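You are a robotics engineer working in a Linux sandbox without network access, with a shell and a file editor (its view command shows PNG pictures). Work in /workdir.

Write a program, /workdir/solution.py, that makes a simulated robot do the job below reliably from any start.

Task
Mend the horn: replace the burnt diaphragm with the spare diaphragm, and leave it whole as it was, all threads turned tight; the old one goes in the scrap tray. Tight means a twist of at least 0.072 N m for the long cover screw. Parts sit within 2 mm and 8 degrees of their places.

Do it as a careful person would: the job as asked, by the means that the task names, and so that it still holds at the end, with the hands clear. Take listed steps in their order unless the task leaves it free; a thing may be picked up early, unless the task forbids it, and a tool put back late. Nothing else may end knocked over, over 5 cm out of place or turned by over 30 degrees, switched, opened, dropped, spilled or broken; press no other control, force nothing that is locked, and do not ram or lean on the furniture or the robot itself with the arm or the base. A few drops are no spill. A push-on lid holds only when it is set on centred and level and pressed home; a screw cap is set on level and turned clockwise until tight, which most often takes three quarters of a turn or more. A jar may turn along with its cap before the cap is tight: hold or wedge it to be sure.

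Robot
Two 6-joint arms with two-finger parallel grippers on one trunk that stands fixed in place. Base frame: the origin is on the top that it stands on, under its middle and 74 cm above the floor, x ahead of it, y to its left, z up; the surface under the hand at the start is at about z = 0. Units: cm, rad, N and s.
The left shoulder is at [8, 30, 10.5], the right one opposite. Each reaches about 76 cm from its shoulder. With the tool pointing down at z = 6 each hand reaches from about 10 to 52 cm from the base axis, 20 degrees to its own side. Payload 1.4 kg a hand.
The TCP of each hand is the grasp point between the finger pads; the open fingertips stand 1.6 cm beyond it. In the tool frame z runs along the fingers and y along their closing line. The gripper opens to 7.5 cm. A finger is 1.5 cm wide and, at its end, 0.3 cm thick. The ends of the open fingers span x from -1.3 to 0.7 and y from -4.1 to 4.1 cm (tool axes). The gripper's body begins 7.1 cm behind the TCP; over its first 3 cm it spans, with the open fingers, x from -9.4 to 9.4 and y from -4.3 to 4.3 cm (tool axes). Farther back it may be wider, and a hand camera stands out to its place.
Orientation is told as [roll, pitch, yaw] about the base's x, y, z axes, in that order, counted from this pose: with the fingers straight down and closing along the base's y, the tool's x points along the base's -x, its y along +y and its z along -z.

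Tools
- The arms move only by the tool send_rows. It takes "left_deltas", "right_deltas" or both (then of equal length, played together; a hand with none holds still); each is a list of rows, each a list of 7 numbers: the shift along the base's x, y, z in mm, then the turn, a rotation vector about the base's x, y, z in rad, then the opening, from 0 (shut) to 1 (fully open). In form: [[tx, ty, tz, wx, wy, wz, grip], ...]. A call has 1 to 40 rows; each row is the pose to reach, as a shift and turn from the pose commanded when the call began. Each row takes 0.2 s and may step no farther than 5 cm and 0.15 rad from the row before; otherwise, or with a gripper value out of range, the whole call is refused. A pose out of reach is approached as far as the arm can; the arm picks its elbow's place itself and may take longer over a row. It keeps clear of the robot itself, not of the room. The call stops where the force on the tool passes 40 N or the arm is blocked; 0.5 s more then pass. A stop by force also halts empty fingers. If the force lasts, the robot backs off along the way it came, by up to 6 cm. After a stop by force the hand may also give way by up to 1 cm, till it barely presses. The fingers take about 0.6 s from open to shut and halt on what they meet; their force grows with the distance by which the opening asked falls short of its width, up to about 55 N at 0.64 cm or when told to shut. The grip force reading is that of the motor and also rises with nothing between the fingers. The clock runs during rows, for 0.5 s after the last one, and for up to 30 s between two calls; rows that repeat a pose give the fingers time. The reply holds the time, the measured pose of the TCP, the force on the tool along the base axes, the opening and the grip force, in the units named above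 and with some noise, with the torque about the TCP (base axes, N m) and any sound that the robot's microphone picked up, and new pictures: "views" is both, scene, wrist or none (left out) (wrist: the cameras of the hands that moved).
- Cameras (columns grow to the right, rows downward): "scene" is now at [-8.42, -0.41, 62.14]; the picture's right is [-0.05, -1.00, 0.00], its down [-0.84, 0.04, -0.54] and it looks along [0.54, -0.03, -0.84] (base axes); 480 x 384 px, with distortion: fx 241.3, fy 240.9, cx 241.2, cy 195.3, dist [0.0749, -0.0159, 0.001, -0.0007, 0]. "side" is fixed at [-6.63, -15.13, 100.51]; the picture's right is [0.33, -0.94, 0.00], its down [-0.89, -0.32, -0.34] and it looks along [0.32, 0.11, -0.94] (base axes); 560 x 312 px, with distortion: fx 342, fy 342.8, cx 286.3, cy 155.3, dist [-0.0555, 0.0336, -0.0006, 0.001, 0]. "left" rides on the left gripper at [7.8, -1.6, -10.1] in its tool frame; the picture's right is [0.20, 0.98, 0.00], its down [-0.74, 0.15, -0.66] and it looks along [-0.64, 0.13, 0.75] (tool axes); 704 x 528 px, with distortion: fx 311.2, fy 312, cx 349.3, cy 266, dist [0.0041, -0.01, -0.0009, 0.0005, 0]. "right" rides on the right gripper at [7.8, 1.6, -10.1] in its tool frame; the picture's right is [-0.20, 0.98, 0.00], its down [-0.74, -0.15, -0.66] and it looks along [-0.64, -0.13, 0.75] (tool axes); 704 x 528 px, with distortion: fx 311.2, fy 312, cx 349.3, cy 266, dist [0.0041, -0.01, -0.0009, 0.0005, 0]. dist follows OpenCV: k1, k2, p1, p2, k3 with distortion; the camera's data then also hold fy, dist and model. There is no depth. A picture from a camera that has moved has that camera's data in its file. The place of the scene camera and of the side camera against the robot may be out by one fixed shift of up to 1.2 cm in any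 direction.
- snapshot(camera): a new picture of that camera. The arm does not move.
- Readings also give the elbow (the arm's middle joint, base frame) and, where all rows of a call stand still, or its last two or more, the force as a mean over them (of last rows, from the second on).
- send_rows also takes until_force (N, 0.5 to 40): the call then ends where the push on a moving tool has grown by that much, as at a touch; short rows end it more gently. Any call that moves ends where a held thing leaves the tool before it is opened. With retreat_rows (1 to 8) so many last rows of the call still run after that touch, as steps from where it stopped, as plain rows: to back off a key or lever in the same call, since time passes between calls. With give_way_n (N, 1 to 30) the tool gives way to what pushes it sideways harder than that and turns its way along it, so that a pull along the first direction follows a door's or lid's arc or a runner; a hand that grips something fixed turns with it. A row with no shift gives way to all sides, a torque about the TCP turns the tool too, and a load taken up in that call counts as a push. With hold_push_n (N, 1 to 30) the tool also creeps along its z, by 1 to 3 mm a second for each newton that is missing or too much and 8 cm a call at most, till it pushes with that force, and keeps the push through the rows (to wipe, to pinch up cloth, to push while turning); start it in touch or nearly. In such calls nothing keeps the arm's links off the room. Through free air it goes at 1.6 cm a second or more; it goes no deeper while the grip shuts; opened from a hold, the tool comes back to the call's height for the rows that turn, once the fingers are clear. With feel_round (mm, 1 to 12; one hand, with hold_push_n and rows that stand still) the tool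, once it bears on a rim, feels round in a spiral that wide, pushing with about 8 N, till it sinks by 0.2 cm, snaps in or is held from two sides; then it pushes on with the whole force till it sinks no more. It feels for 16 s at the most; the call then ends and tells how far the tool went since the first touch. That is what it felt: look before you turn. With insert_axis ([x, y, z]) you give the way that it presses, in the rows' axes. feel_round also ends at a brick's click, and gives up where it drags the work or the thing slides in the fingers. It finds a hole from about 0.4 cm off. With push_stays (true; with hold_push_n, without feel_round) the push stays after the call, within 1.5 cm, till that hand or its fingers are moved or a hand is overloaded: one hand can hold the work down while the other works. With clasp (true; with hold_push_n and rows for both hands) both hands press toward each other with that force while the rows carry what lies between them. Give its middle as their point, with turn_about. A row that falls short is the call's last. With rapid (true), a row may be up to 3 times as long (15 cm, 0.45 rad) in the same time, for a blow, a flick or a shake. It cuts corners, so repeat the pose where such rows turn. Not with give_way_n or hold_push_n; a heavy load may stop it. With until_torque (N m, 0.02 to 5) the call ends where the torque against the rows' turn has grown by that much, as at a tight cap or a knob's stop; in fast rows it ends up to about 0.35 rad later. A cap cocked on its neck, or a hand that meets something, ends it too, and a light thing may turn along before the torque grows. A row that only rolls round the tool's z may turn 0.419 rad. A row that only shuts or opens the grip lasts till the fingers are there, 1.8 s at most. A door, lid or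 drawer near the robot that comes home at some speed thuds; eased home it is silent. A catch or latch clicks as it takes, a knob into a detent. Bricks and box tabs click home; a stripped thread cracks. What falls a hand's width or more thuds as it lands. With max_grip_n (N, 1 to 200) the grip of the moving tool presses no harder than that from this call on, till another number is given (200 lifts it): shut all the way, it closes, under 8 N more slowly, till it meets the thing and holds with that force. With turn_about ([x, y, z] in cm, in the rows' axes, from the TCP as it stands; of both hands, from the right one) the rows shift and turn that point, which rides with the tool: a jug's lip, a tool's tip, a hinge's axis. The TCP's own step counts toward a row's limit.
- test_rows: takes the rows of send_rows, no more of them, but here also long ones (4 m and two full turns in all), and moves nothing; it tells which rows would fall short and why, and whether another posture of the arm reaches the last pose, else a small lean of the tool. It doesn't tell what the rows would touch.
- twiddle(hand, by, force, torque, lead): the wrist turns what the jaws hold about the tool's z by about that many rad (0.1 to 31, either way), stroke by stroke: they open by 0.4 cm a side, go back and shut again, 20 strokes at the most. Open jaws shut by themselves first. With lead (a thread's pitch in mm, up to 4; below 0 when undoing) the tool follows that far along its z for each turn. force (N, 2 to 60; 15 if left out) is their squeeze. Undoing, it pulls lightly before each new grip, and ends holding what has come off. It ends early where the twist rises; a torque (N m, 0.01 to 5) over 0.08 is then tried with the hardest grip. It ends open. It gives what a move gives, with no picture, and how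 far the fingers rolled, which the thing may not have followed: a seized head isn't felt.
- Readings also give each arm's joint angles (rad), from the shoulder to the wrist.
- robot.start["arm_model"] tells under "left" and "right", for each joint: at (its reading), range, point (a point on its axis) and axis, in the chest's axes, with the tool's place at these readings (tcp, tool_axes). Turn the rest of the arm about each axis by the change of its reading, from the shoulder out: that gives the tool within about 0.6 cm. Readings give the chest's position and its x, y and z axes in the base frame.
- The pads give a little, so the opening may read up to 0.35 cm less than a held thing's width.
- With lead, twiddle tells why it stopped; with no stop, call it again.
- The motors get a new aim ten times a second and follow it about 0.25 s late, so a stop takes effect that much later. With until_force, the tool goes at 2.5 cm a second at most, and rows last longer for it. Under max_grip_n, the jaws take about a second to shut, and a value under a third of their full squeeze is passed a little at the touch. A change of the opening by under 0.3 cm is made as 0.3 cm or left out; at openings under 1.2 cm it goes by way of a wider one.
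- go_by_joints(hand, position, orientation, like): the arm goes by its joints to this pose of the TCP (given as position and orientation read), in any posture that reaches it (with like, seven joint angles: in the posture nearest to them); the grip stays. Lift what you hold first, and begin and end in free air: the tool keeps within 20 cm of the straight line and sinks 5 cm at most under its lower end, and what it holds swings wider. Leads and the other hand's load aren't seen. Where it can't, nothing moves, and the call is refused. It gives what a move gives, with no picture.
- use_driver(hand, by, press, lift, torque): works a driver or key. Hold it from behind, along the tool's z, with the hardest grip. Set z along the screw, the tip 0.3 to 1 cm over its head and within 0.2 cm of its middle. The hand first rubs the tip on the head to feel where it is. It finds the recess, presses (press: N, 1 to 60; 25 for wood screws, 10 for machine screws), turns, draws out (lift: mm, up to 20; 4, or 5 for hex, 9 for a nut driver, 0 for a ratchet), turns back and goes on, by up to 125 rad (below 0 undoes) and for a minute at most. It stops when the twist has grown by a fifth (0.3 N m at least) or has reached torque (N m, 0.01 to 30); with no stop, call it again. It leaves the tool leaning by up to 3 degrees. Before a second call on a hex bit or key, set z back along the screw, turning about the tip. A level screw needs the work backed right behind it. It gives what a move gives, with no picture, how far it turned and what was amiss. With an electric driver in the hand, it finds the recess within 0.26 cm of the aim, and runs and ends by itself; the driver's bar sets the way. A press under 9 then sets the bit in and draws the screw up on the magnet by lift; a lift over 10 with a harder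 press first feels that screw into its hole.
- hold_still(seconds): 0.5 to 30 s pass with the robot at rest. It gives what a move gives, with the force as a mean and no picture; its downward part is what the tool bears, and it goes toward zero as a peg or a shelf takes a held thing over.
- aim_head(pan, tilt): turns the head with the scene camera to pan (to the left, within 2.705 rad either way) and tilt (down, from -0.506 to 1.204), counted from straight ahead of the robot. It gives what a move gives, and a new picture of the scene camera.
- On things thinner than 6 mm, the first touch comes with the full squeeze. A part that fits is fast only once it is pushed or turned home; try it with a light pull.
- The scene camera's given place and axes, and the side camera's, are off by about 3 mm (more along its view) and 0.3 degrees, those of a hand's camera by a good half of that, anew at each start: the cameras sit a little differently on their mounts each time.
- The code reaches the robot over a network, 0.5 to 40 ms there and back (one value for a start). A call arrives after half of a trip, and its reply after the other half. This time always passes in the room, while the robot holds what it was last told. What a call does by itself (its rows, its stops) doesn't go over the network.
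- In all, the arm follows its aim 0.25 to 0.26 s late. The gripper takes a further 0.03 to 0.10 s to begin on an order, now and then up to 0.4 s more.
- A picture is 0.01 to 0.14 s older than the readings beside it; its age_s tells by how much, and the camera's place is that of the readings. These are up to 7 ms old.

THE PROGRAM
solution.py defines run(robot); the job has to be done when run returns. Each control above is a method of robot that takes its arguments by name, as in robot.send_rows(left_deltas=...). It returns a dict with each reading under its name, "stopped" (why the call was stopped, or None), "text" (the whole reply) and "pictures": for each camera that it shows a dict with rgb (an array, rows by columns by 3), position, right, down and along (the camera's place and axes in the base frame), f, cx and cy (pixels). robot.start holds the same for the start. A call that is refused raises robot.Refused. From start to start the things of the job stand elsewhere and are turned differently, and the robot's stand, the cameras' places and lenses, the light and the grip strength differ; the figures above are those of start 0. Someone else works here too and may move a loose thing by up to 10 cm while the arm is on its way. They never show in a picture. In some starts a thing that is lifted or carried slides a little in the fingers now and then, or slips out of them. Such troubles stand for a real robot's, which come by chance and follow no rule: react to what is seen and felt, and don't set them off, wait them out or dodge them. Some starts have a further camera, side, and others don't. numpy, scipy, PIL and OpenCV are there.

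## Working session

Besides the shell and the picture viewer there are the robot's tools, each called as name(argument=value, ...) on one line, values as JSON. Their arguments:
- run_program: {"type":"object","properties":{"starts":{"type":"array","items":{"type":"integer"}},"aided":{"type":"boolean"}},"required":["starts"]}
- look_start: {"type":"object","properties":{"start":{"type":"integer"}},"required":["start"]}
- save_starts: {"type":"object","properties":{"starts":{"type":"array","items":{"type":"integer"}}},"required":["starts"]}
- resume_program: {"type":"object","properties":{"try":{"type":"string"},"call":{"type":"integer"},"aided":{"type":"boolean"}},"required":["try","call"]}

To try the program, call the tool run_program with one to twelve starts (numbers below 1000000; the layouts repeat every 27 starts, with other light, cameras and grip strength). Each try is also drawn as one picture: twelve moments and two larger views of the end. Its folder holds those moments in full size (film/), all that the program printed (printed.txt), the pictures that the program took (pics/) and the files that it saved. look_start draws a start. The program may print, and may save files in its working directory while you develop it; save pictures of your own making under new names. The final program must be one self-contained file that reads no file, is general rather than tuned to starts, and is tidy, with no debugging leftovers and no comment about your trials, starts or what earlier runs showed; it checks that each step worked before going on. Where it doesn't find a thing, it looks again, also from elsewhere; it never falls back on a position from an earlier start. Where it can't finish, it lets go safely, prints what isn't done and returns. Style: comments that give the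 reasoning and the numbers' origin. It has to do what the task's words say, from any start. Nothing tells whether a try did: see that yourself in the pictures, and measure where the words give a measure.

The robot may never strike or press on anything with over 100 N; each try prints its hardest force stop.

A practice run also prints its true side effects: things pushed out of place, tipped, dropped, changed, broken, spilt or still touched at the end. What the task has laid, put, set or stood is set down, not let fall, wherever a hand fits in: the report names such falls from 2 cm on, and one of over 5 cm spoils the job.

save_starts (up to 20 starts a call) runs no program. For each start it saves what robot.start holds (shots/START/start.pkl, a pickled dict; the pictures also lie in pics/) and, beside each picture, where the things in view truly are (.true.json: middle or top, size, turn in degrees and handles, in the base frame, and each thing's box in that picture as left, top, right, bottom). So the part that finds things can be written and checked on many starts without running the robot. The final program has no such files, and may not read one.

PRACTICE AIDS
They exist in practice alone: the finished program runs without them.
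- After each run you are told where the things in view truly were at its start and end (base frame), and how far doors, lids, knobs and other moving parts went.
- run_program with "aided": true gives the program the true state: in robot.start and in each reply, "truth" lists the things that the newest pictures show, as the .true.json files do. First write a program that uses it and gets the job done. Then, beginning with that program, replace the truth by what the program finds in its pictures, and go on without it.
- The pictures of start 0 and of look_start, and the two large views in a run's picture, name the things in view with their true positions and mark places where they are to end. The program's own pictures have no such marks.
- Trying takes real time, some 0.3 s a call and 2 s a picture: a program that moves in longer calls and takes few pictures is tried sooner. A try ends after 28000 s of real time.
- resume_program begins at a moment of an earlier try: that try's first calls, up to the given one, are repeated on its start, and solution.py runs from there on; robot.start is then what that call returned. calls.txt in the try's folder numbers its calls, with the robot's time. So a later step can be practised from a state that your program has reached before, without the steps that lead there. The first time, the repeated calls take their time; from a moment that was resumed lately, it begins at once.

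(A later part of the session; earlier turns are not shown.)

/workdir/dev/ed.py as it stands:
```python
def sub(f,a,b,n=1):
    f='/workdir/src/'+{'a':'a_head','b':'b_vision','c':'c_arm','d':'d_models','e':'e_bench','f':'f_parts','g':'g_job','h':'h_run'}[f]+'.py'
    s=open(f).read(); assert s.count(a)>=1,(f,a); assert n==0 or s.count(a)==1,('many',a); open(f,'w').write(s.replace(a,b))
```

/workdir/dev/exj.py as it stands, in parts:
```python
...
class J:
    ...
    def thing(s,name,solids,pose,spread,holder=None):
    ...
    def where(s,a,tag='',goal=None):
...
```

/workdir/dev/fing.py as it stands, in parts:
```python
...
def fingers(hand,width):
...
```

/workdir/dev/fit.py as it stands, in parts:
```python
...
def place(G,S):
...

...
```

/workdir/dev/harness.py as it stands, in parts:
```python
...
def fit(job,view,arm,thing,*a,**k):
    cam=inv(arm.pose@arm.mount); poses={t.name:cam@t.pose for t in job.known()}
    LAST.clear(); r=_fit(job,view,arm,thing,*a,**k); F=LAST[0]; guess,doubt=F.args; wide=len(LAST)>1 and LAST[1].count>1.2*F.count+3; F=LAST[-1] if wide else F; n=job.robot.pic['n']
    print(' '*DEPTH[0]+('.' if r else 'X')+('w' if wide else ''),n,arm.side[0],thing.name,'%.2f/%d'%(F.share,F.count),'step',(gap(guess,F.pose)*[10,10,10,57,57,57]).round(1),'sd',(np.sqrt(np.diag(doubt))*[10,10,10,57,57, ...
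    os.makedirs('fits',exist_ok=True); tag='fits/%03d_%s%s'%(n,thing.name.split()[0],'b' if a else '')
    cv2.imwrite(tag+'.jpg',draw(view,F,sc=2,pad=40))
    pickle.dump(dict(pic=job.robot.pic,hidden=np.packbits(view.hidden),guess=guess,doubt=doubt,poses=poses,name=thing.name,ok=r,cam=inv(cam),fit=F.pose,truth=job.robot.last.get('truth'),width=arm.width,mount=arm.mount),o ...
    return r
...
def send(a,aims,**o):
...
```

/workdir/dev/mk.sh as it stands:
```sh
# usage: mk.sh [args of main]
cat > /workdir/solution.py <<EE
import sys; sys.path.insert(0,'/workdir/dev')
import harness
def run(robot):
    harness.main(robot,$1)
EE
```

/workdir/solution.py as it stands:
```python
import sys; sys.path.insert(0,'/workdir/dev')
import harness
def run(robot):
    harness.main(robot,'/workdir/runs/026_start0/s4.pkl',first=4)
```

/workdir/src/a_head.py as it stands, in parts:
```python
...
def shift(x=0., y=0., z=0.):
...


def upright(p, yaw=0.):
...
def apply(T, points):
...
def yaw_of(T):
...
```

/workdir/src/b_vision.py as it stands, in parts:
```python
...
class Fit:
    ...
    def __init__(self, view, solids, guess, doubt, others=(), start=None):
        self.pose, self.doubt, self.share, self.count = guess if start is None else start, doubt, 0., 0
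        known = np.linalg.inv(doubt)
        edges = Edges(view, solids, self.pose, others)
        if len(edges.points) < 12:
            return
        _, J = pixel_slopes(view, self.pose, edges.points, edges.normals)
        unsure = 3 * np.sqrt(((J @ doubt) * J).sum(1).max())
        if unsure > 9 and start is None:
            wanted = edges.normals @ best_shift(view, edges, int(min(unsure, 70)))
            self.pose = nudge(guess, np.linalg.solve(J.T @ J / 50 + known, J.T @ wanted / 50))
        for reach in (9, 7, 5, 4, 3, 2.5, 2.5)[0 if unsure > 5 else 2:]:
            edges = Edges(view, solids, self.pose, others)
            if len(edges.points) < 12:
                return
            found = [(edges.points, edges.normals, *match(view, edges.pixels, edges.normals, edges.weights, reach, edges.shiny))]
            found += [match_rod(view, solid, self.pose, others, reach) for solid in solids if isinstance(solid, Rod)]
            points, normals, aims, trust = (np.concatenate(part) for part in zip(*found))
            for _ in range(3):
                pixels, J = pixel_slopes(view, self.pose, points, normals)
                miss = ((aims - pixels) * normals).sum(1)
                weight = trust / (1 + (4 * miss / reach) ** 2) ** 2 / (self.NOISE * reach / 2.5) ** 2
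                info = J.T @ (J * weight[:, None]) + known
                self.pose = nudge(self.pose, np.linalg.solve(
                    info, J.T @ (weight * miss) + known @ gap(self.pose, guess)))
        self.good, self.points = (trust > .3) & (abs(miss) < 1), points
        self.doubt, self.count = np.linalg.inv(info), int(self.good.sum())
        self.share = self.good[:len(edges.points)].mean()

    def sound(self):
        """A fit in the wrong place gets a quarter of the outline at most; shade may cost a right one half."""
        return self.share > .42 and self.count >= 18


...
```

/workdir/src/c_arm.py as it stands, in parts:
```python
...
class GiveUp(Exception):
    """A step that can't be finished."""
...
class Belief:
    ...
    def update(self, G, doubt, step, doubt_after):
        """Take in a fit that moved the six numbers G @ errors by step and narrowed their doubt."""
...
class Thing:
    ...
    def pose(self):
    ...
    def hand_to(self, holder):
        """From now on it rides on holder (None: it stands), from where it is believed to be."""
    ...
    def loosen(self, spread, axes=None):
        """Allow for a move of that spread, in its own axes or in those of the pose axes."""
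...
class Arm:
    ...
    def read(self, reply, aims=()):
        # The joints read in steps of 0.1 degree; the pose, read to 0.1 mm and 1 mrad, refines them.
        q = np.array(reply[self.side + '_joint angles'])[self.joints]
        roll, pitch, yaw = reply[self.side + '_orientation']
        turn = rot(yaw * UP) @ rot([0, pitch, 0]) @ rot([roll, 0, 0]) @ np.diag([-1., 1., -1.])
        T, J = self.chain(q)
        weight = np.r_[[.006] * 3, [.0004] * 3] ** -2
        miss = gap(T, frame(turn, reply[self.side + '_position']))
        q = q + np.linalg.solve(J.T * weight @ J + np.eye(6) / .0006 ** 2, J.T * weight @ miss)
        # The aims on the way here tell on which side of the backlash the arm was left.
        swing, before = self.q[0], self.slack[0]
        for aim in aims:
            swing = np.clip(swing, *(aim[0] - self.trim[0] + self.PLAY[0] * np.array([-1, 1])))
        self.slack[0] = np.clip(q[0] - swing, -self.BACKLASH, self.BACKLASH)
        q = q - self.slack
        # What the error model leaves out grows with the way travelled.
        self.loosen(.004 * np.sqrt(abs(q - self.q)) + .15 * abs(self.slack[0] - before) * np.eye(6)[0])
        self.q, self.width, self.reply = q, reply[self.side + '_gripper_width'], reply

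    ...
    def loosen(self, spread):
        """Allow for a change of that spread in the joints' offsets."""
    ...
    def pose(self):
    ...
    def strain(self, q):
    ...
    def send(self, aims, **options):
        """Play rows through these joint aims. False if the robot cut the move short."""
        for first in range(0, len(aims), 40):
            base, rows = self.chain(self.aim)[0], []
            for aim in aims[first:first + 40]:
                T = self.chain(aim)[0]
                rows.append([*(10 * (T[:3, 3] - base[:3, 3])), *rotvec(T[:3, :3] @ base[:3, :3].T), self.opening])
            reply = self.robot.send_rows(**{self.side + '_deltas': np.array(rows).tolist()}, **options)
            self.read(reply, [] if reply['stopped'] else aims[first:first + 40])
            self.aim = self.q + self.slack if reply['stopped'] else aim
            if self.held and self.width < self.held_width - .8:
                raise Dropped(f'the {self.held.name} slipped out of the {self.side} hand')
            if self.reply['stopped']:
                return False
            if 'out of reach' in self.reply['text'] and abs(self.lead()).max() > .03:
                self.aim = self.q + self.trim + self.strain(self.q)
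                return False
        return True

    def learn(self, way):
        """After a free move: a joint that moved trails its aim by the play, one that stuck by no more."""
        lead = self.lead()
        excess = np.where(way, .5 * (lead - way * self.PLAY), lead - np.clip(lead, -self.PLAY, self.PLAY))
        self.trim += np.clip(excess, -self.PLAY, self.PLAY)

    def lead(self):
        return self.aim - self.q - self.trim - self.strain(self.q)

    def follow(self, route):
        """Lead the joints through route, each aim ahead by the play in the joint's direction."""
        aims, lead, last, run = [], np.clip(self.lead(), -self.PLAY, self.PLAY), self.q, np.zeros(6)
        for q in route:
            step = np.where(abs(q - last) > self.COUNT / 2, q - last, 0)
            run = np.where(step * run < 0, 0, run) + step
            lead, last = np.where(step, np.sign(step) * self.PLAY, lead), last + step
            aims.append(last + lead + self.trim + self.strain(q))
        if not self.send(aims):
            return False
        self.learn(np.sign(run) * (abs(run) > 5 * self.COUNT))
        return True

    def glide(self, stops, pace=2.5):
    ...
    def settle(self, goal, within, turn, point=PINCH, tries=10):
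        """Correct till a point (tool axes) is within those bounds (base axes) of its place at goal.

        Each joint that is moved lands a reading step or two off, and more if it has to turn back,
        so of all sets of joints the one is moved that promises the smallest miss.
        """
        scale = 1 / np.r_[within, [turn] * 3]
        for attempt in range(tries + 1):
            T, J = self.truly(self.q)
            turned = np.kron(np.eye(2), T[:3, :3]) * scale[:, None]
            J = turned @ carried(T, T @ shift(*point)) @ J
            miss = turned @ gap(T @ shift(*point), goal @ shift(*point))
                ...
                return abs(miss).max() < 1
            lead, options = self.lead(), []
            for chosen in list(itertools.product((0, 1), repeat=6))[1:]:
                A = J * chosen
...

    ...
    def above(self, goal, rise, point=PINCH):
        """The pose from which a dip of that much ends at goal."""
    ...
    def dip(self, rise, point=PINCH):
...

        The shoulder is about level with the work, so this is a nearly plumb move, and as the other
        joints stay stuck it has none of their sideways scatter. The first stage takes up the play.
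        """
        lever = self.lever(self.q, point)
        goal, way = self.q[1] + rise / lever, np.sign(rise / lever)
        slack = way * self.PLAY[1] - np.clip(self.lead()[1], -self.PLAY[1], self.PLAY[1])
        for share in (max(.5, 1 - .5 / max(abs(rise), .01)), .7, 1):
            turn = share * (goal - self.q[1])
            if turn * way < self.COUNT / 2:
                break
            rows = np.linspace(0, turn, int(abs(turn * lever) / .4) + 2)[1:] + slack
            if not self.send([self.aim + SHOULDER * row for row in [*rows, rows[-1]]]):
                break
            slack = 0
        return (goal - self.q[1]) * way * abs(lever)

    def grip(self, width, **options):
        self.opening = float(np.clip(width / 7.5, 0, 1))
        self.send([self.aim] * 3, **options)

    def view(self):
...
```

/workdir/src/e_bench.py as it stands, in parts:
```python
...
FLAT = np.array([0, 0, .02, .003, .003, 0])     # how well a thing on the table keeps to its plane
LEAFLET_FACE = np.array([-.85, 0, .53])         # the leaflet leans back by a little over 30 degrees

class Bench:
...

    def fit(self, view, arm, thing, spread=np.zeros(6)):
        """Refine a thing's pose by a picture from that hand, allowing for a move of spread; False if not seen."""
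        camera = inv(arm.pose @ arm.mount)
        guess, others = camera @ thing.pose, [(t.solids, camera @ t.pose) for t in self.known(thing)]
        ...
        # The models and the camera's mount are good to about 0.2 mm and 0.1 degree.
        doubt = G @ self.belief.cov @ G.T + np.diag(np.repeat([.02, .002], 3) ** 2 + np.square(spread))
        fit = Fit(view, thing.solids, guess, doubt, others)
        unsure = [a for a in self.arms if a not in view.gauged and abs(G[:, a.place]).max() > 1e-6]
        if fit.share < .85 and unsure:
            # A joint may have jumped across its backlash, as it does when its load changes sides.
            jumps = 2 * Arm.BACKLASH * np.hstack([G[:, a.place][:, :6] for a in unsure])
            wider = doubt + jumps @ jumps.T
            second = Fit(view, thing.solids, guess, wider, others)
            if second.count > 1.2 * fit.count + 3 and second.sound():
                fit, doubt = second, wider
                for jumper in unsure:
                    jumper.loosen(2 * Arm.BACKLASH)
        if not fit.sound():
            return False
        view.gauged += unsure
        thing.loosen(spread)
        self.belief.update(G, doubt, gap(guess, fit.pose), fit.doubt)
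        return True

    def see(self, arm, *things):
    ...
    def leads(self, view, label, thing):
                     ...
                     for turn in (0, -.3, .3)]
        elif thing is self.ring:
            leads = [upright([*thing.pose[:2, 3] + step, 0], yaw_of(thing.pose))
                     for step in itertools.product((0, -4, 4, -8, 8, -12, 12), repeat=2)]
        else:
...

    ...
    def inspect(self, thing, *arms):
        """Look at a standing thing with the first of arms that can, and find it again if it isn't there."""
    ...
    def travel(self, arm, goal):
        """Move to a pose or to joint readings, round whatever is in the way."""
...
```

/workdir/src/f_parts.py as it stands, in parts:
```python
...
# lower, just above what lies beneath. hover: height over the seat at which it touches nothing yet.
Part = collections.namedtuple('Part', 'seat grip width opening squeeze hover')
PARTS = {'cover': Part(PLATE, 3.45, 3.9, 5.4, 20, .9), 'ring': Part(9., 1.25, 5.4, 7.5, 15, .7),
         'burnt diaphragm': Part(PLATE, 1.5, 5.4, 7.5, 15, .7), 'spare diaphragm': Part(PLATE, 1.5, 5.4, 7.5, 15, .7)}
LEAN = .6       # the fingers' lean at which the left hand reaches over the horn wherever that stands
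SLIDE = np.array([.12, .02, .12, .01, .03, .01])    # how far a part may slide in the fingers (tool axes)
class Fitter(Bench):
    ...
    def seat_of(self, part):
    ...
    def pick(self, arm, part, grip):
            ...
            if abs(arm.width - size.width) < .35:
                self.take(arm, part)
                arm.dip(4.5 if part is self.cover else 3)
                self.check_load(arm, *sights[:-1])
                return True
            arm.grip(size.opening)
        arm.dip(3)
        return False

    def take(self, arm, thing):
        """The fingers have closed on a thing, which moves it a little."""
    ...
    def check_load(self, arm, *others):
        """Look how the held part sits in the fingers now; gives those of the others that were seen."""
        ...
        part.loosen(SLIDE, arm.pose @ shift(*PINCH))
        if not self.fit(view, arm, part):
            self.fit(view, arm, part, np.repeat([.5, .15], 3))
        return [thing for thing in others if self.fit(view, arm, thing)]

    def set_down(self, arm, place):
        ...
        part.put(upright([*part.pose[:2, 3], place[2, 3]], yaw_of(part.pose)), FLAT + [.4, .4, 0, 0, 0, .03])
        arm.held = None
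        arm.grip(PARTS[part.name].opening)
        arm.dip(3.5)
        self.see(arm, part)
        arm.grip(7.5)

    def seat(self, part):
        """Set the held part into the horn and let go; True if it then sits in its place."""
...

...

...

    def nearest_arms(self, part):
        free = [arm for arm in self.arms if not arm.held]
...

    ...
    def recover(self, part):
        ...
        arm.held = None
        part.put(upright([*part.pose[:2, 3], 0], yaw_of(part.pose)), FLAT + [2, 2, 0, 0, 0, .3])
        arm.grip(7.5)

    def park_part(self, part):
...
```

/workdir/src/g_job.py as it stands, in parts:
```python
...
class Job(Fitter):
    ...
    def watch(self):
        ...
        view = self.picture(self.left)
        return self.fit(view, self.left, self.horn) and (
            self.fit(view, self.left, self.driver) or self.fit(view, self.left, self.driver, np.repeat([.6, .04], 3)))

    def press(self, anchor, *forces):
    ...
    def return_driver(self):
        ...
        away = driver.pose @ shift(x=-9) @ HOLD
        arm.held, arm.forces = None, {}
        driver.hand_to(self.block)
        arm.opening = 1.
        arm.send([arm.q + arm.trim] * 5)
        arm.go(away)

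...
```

```bash
cd /workdir/dev; python - <<'E'
import ed
# ---- arm
ed.sub('c','''    def learn(self, way):
        """After a free move: a joint that moved trails its aim by the play, one that stuck by no more."""
        lead = self.lead()
        excess = np.where(way, .5 * (lead - way * self.PLAY), lead - np.clip(lead, -self.PLAY, self.PLAY))
        self.trim += np.clip(excess, -self.PLAY, self.PLAY)

    def lead(self):
        return self.aim - self.q - self.trim - self.strain(self.q)
''','''    def lead(self):
        return self.aim - self.q - self.trim - self.strain(self.q)

    def rest(self):
        """The aim that pulls on no joint, so that none slips."""
        return self.aim - self.lead() + self.slack
''')
ed.sub('c',"self.aim = self.q + self.trim + self.strain(self.q)\n                return False","self.aim = self.rest()\n                return False")
ed.sub('c',"""        self.learn(np.sign(run) * (abs(run) > 5 * self.COUNT))
        return True
""","""        # A joint that has run freely should trail its aim by just the play; what is left over is an offset.
        excess = np.clip(self.lead() - np.sign(run) * self.PLAY, -self.PLAY, self.PLAY)
        self.trim += .3 * excess * (abs(run) > 10 * self.COUNT)
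        return True
""")
ed.sub('c',"        scale = 1 / np.r_[within, [turn] * 3]\n","        scale, drag = 1 / np.r_[within, [turn] * 3], 0\n")
ed.sub('c',"lead, options = self.lead(), []","lead, options = self.lead() - drag, []")
ed.sub('c',"""            before = self.q
            self.send([self.aim + chosen * (.85 * step + np.sign(step) * self.PLAY - lead)] * 2)
            self.learn(np.sign(self.q - before) * (abs(self.q - before) > 1.5 * self.COUNT) * chosen)
""","""            eased, before = np.clip(lead, -.6 * self.PLAY, .6 * self.PLAY), self.q
            self.send([self.aim - lead + np.where(chosen, .85 * step + np.sign(step) * self.PLAY, eased)] * 2)
            # A joint that stuck, or trails by more than the play, is led by that much more next time.
            lead, way = self.lead() - drag, np.sign(self.q - before) * (abs(self.q - before) > 1.5 * self.COUNT) * chosen
            excess = np.where(way, .5 * (lead - way * self.PLAY), lead - np.clip(lead, -self.PLAY, self.PLAY))
            drag += np.clip(excess, -self.PLAY, self.PLAY)
""")
ed.sub('c',"""        joints stay stuck it has none of their sideways scatter. The first stage takes up the play.
        \"\"\"
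        lever = self.lever(self.q, point)
        goal, way = self.q[1] + rise / lever, np.sign(rise / lever)
        slack = way * self.PLAY[1] - np.clip(self.lead()[1], -self.PLAY[1], self.PLAY[1])
        for share in (max(.5, 1 - .5 / max(abs(rise), .01)), .7, 1):
            turn = share * (goal - self.q[1])
            if turn * way < self.COUNT / 2:
                break
            rows = np.linspace(0, turn, int(abs(turn * lever) / .4) + 2)[1:] + slack
            if not self.send([self.aim + SHOULDER * row for row in [*rows, rows[-1]]]):
                break
            slack = 0
""","""        joints stay at rest it has none of their sideways scatter. It pushes with some 5 N at most.
        \"\"\"
        lever = self.lever(self.q, point)
        goal, way = self.q[1] + rise / lever, np.sign(rise / lever)
        aim = self.rest() + SHOULDER * way * self.PLAY[1]
        for share in (max(.5, 1 - .5 / max(abs(rise), .01)), .7, 1):
            turn = share * (goal - self.q[1])
            if turn * way < self.COUNT / 2:
                break
            rows = np.linspace(0, turn, int(abs(turn * lever) / .4) + 2)[1:]
            if not self.send([aim + SHOULDER * row for row in [*rows, rows[-1]]]) or way * self.lead()[1] > .035:
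                break
            aim = np.where(SHOULDER, self.aim, self.rest())
""")
ed.sub('c',"""        self.send([self.aim] * 3, **options)
""","""        self.send([self.rest()] * 3, **options)

    def let_go(self, width):
        self.held, self.forces = None, {}
        self.grip(width)
""")
# ---- fit
ed.sub('e','''    def fit(self, view, arm, thing, spread=np.zeros(6)):
        """Refine a thing's pose by a picture from that hand, allowing for a move of spread; False if not seen."""
''','''    def fit(self, view, arm, thing):
        """Refine a thing's pose by a picture from that hand; False if it isn't seen."""
''')
ed.sub('e','''        doubt = G @ self.belief.cov @ G.T + np.diag(np.repeat([.02, .002], 3) ** 2 + np.square(spread))
        fit = Fit(view, thing.solids, guess, doubt, others)
        unsure = [a for a in self.arms if a not in view.gauged and abs(G[:, a.place]).max() > 1e-6]
        if fit.share < .85 and unsure:
            # A joint may have jumped across its backlash, as it does when its load changes sides.
            jumps = 2 * Arm.BACKLASH * np.hstack([G[:, a.place][:, :6] for a in unsure])
            wider = doubt + jumps @ jumps.T
            second = Fit(view, thing.solids, guess, wider, others)
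            if second.count > 1.2 * fit.count + 3 and second.sound():
                fit, doubt = second, wider
                for jumper in unsure:
                    jumper.loosen(2 * Arm.BACKLASH)
        if not fit.sound():
            return False
        view.gauged += unsure
        thing.loosen(spread)
        self.belief.update(G, doubt, gap(guess, fit.pose), fit.doubt)
        return True
''','''        doubt = G @ self.belief.cov @ G.T + np.diag(np.repeat([.02, .002], 3) ** 2)
        fit, upset = Fit(view, thing.solids, guess, doubt, others), (0, np.zeros(6))
        # Where that fits poorly, a joint may have jumped across its backlash, as it does when its load
        # changes sides; or the thing may have been nudged or have slid in the fingers.
        unsure = [a for a in self.arms if a not in view.gauged and abs(G[:, a.place]).max() > 1e-6]
        joints = np.hstack([np.zeros((6, 0)), *(G[:, a.place][:, :6] for a in unsure)])
        upsets = [(2 * Arm.BACKLASH, np.zeros(6))] * bool(unsure) + [(2 * Arm.BACKLASH, NUDGE if thing.holder is None else SLIP)]
        for jump, move in upsets:
            if fit.share < .85:
                wider = Fit(view, thing.solids, guess, doubt + jump ** 2 * joints @ joints.T + np.diag(move ** 2), others)
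                if wider.sound() and wider.count > 1.2 * fit.count + 3:
                    fit, upset = wider, (jump, move)
        if not fit.sound():
            return False
        view.gauged += unsure
        for jumper in unsure:
            jumper.loosen(upset[0])
        thing.loosen(upset[1])
        self.belief.update(G, fit.prior, gap(guess, fit.pose), fit.doubt)
        return True
''')
ed.sub('e',"LEAFLET_FACE =","""NUDGE = np.array([.8, .8, 0, 0, 0, .1])         # how far a touch may push a thing along the table
SLIP = np.repeat([.4, .1], 3)                   # how far a thing may shift in the fingers or in the horn
LEAFLET_FACE =""")
ed.sub('b',"""        self.pose, self.doubt, self.share, self.count = guess if start is None else start, doubt, 0., 0
""","""        self.pose, self.prior, self.doubt = guess if start is None else start, doubt, doubt
        self.share, self.count, self.needed = 0., 0, .45
""")
ed.sub('b',"""        if unsure > 9 and start is None:
""","""        # In the wrong place up to 0.4 of an outline meets edges by chance, and more if it may roam.
        self.needed = np.interp(unsure, (10, 30), (.45, .56))
        if unsure > 9 and start is None:
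""")
ed.sub('b','''        """A fit in the wrong place gets a quarter of the outline at most; shade may cost a right one half."""
        return self.share > .42 and self.count >= 18
''','''        return self.share > self.needed and self.count >= 18
''')
ed.sub('e',"""        elif thing is self.ring:
""","""        elif thing is self.ring or thing is self.horn and self.cover.holder is not thing:
            # With no colour to go by, the 10 cm round its last place are combed.
""")
ed.sub('g',"""        return self.fit(view, self.left, self.horn) and (
            self.fit(view, self.left, self.driver) or self.fit(view, self.left, self.driver, np.repeat([.6, .04], 3)))
""","""        return self.fit(view, self.left, self.horn) and self.fit(view, self.left, self.driver)
""")
ed.sub('g',"""        arm.held, arm.forces = None, {}
        driver.hand_to(self.block)
        arm.opening = 1.
        arm.send([arm.q + arm.trim] * 5)
""","""        driver.hand_to(self.block)
        arm.let_go(7.5)
""")
# ---- parts
ed.sub('f','''Part = collections.namedtuple('Part', 'seat grip width opening squeeze hover')
PARTS = {'cover': Part(PLATE, 3.45, 3.9, 5.4, 20, .9), 'ring': Part(9., 1.25, 5.4, 7.5, 15, .7),
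         'burnt diaphragm': Part(PLATE, 1.5, 5.4, 7.5, 15, .7), 'spare diaphragm': Part(PLATE, 1.5, 5.4, 7.5, 15, .7)}
''','''# The weights (N) are reckoned from how far the wrist gives under each.
Part = collections.namedtuple('Part', 'seat grip width opening squeeze hover weight')
DIAPHRAGM = Part(PLATE, 1.5, 5.4, 7.5, 15, .7, .1)
PARTS = {'cover': Part(PLATE, 3.45, 3.9, 5.4, 20, .9, .9), 'ring': Part(9., 1.25, 5.4, 7.5, 15, .5, .3),
         'burnt diaphragm': DIAPHRAGM, 'spare diaphragm': DIAPHRAGM}
''')
ed.sub('f','''                self.take(arm, part)
                arm.dip(4.5 if part is self.cover else 3)
                self.check_load(arm, *sights[:-1])
                return True
            arm.grip(size.opening)
''','''                holder = part.holder
                self.take(arm, part)
                arm.forces['weight'] = (part.local[:3, 3], size.weight * UP)
                # A cover whose screws still hold comes up by their 4 mm of play only.
                if part is not self.cover or arm.dip(1.6) < .7:
                    arm.dip(3)
                    self.check_load(arm, *sights[:-1])
                    return True
                arm.dip(size.seat - part.pose[2, 3])
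                part.hand_to(holder)
                self.held_down = True
            arm.let_go(size.opening)
''')
ed.sub('f','''        if not self.fit(view, arm, part):
            self.fit(view, arm, part, np.repeat([.5, .15], 3))
''','''        self.fit(view, arm, part)
''')
ed.sub('f','''        arm.held = None
        arm.grip(PARTS[part.name].opening)
        arm.dip(3.5)''','''        arm.let_go(PARTS[part.name].opening)
        arm.dip(3.5)''')
s=open('/workdir/src/f_parts.py').read()
a=s.index('    def seat(self, part):'); b=s.index('    def nearest_arms')
s=s[:a]+'''    def sits(self, part, within):
        """Whether a part is within that distance of its seat, and level to 2 degrees and true to 5."""
        miss = gap(self.seat_of(part), part.pose)
        return np.linalg.norm(miss[:3]) < within and np.linalg.norm(miss[3:5]) < .035 and (part is self.ring or abs(miss[5]) < .09)

    def seat(self, part):
        """Set the held part into the horn and let go; True if it then sits in its place."""
        arm, size = self.left, PARTS[part.name]

        def hover(rise):
            return arm.above(self.seat_of(part) @ inv(part.local), rise, part.local[:3, 3])

        for _ in range(3):
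            self.travel(arm, hover(5))
            if self.check_load(arm, self.horn):
                break
            self.inspect(self.horn, arm)
        else:
            raise GiveUp(f'the horn can not be seen past the {part.name}')
        for rise in (2.8, size.hover):
            arm.go(hover(rise), pace=.8)
            self.check_load(arm, self.horn)
        for _ in range(3):
            arm.settle(hover(size.hover), (.06, .06, .15), .012, part.local[:3, 3])
            self.see(arm, self.horn, part)
            if np.linalg.norm((apply(arm.pose, part.local[:3, 3]) - apply(hover(size.hover), part.local[:3, 3]))[:2]) < .09:
                break
        arm.dip(size.seat - part.pose[2, 3] - .05, part.local[:3, 3])
        # A part that has landed on the rim of its seat is eased sideways till it drops in.
        for _ in range(3):
            self.check_load(arm, self.horn)
            if self.sits(part, .13):
                break
            arm.settle(hover(-.05), (.06, .06, .1), .02, part.local[:3, 3], tries=3)
        part.put(shift(z=size.seat) @ upright(0 * UP, yaw_of(inv(self.horn.pose) @ part.pose)), np.repeat([.15, .03], 3), self.horn)
        arm.let_go(size.opening)
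        arm.dip(3)
        seen = self.see(arm, self.horn, part)
        arm.grip(7.5)
        # The task allows 2 mm and 8 degrees; the rest is left for the camera's error.
        return part in seen and self.sits(part, .16)

'''+s[b:]
open('/workdir/src/f_parts.py','w').write(s)
ed.sub('f',"""        arm.held = None
        part.put(upright([*part.pose[:2, 3], 0], yaw_of(part.pose)), FLAT + [2, 2, 0, 0, 0, .3])
        arm.grip(7.5)
""","""        part.put(upright([*part.pose[:2, 3], 0], yaw_of(part.pose)), FLAT + [2, 2, 0, 0, 0, .3])
        arm.let_go(7.5)
""")
s=open('harness.py').read()
s=s.replace("F=LAST[0]; guess,doubt=F.args; wide=len(LAST)>1 and LAST[1].count>1.2*F.count+3; F=LAST[-1] if wide else F; n=job.robot.pic['n']",
"""F=LAST[0]; guess,doubt=F.args; wide=0; n=job.robot.pic['n']
    for j,W in enumerate(LAST[1:]):
        if W.sound() and W.count>1.2*F.count+3: F=W; wide=2 if W.prior[5,5]-doubt[5,5]>.009 else 1""").replace("('w' if wide else '')","' wM'[wide]")
open('harness.py','w').write(s)
E
bash mk.sh "'/workdir/runs/027_start0/s9.pkl',first=9"; python -c "import harness"
```

```text
(no output)
```

resume_program(try="027_start0", call=340, aided=true)

```text
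start 0: the program ran to its end; ended at 826 s after 225 calls; force stops 0; side effects: none; picture: runs/028_start0/film.png
truly, at the start (base frame, cm): spare diaphragm middle [18.2, -11.6, 0.8], turned 173.0 degrees; blue driver cover middle [38.2, -10.0, 9.8], turned -90.0 degrees; scrap top [38.8, 18.0, 0.4], turned -90.0 degrees; way bar (green end pushed in: it drives in; red: o middle [43.6, -42.7, 10.8], slid to -0.5 (shut -0.5, open 0.5); electric cross screwdriver middle [43.6, -43.1, 15.9], turned -13.0 degrees; electric cross screwdriver shaft middle [43.5, -43.2, 5.5], turned to 0.1 degrees (shut 0.0, open 360.0); scrap tray middle [38.8, 18.0, 1.5], turned -90.0 degrees; pink packing pad middle [28.3, -28.0, 0.4], turned -90.0 degrees; tool block middle [47.6, -44.2, 3.5], turned -13.0 degrees; cross screwdriver middle [51.6, -45.1, 10.1], turned -13.0 degrees; spirit bottle middle [23.3, -38.0, 4.1], turned -91.0 degrees; speaker horn middle [37.8, -10.0, 4.2], turned -90.0 degrees; leaflet middle [58.5, -14.1, 13.3], turned -89.0 degrees; screw block middle [26.8, 6.0, 1.3], turned -90.0 degrees
truly, at the end (base frame, cm): spare diaphragm middle [37.5, -9.9, 8.6], turned -96.0 degrees; blue driver cover middle [37.9, -9.8, 9.8], turned -97.0 degrees; long cover screw middle [41.5, -10.3, 9.0], turned -69.0 degrees; long cover screw middle [35.9, -6.1, 9.0], turned -91.0 degrees; long cover screw middle [35.0, -13.1, 9.0], turned -13.0 degrees; burnt diaphragm middle [38.8, 18.0, 1.2], turned -57.0 degrees; scrap top [38.8, 18.0, 0.4], turned -90.0 degrees; spirit bottle middle [23.3, -38.0, 4.1], turned -91.0 degrees; electric cross screwdriver middle [43.5, -43.5, 15.9], turned -14.0 degrees; pink packing pad middle [28.3, -28.0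, 0.4], turned -90.0 degrees; way bar (green end pushed in: it drives in; red: o middle [43.4, -43.9, 10.8], slid to 0.5 (shut -0.5, open 0.5); electric cross screwdriver shaft middle [43.5, -43.3, 5.5], turned to 7573.0 degrees (shut 0.0, open 360.0); scrap tray middle [38.8, 18.0, 1.5], turned -90.0 degrees; speaker horn middle [37.5, -9.8, 4.2], turned -97.0 degrees; cross screwdriver middle [51.6, -45.1, 10.1], turned -13.0 degrees; screw block middle [26.8, 6.0, 1.3], turned -90.0 degrees
truly, parts that move: way bar (green end pushed in: it drives in; red: o slides from -5 (shut) to 5 (open) mm: -5 at the start, -5 to 5 on the way, 5 at the end; electric cross screwdriver shaft turns from 0 (shut) to 360 (open) degrees: 0.1 at the start, 0.1 to 13468.8 on the way, 7573 at the end
.8, -2.8] calls 3
  p (2, 4, 4) tip [35.04 -6.11 10.83] F [0.0, 0.7, 0.0] [0.06, -0.09, -0.01]
  .  526 l horn 0.98/206 step [-0.1  0.   0.   0.  -0.  -0. ] sd [0.3 0.3 0.3 0.1 0.1 0.2] ERR [-9.3 -0.9 -0.5] mm yaw -0 tilt 0
  .  526 l driver 1.00/107 step [ 0.4 -0.4  0.1  0.   0.  -0. ] sd [0.8 1.  0.9 0.2 0.2 0.3] ERR [-8.1 -1.2  0.4] mm tilt [ 0.7 -0.4]
  p (6, 6) tip [35.09 -6.1  10.87] F [1.7, 1.0, 5.2] [0.02, 0.01, 0.01]
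  p (8, 8) tip [35.06 -6.09 10.85] F [0.6, 0.9, 2.0] [0.18, -0.14, 0.0]
  p (10, 10) tip [35.07 -6.04 10.85] F [1.4, 0.7, 4.5] [0.15, -0.19, 0.01]
  p (12, 12) tip [34.99 -6.13 10.74] F [-0.8, -0.7, 4.0] [0.13, -0.06, 0.01]
  p (14, 14) tip [34.94 -6.18 10.66] F [2.0, 1.8, 9.7] [0.13, -0.12, 0.03]
  p (14, 14) tip [34.91 -6.17 10.59] F [0.9, 2.7, 8.9] [0.17, -0.13, 0.02]
  p (14, 14) tip [34.87 -6.2  10.51] F [2.0, 2.3, 8.3] [0.26, -0.19, 0.05]
  p (14, 14) tip [34.88 -6.2  10.47] F [2.3, 0.5, 7.2] [0.21, -0.14, 0.06]
   ## 535 heard: click
  p (14, 14) tip [34.84 -6.24 10.45] F [1.5, -0.2, 7.4] [0.15, -0.17, 0.2]
  p (10, 7, 5, 5) tip [35.08 -6.18 10.47] F [0.9, -0.2, 3.2] [-0.07, 0.03, 0.28]
  .  537 l horn 0.92/192 step [-0.6 -0.6 -0.1  0.2 -0.2 -0.1] sd [0.3 0.3 0.3 0.1 0.1 0.1] ERR [-8.2 -1.  -0.5] mm yaw 1 tilt 0
  .  537 l driver 1.00/126 step [-0.1 -0.7 -0.2 -0.1  0.2  0.1] sd [2.2 2.5 2.5 0.4 0.5 0.5] ERR [-7.6 -1.2  0.4] mm tilt [ 0.7 -0.3]
  p (3, 0, 0) tip [35.19 -6.23 10.4 ] F [1.8, -0.5, -2.0] [-0.06, 0.0, 0.26]
  = right.dip(1.91, [12.03 -0.02 11.15]) 1.44 at [35.89 -5.47 26.89] w 4.16 F [3.0, 2.2, -4.3] calls 1
 < run_driver 10.44
=== STEP 12 put the driver back call 540 t 784.8 real 400
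> inspect(tool block, right) #540 t785
 .  543 r tool block 0.97/66 step [-4.6 -0.9 -3.4 -0.4  1.   0.5] sd [2.8 3.5 2.5 0.4 0.5 0.6] ERR [-12.3  -3.6   0.1] mm yaw -1 tilt 0
.  544 r driver 0.99/123 step [-0.1 -0.2  0.  -0.1 -0.  -0.1] sd [0.6 0.4 0.3 0.2 0.2 0.3] ERR [-9.2 -1.7  2. ] mm tilt [-0.   0.5]
= right.settle([ 43.06 -43.89  24.11], (0.10,0.10,0.25), 0.03, [12.08 -0.04 11.1 ]) True at [ 43.29 -44.13  24.05] w 4.16 F [3.4, -2.1, -1.1] calls 7
= right.dip(-2.06, [12.08 -0.04 11.1 ]) -0.20 at [ 44.11 -44.41  21.88] w 4.16 F [0.2, -0.2, -1.5] calls 3
= right.dip(-0.56, [12.08 -0.04 11.1 ]) 0.33 at [ 43.42 -43.92  17.12] w 4.16 F [-3.2, 1.0, -1.3] calls 3
= right.grip(7.50) None at [ 43.45 -43.93  17.23] w 7.48 F [2.2, -0.5, 0.4] calls 1
=== STEP 13 take the hands away call 563 t 821.5 real 433
=== DONE call 565 t 826.4 real 435
```

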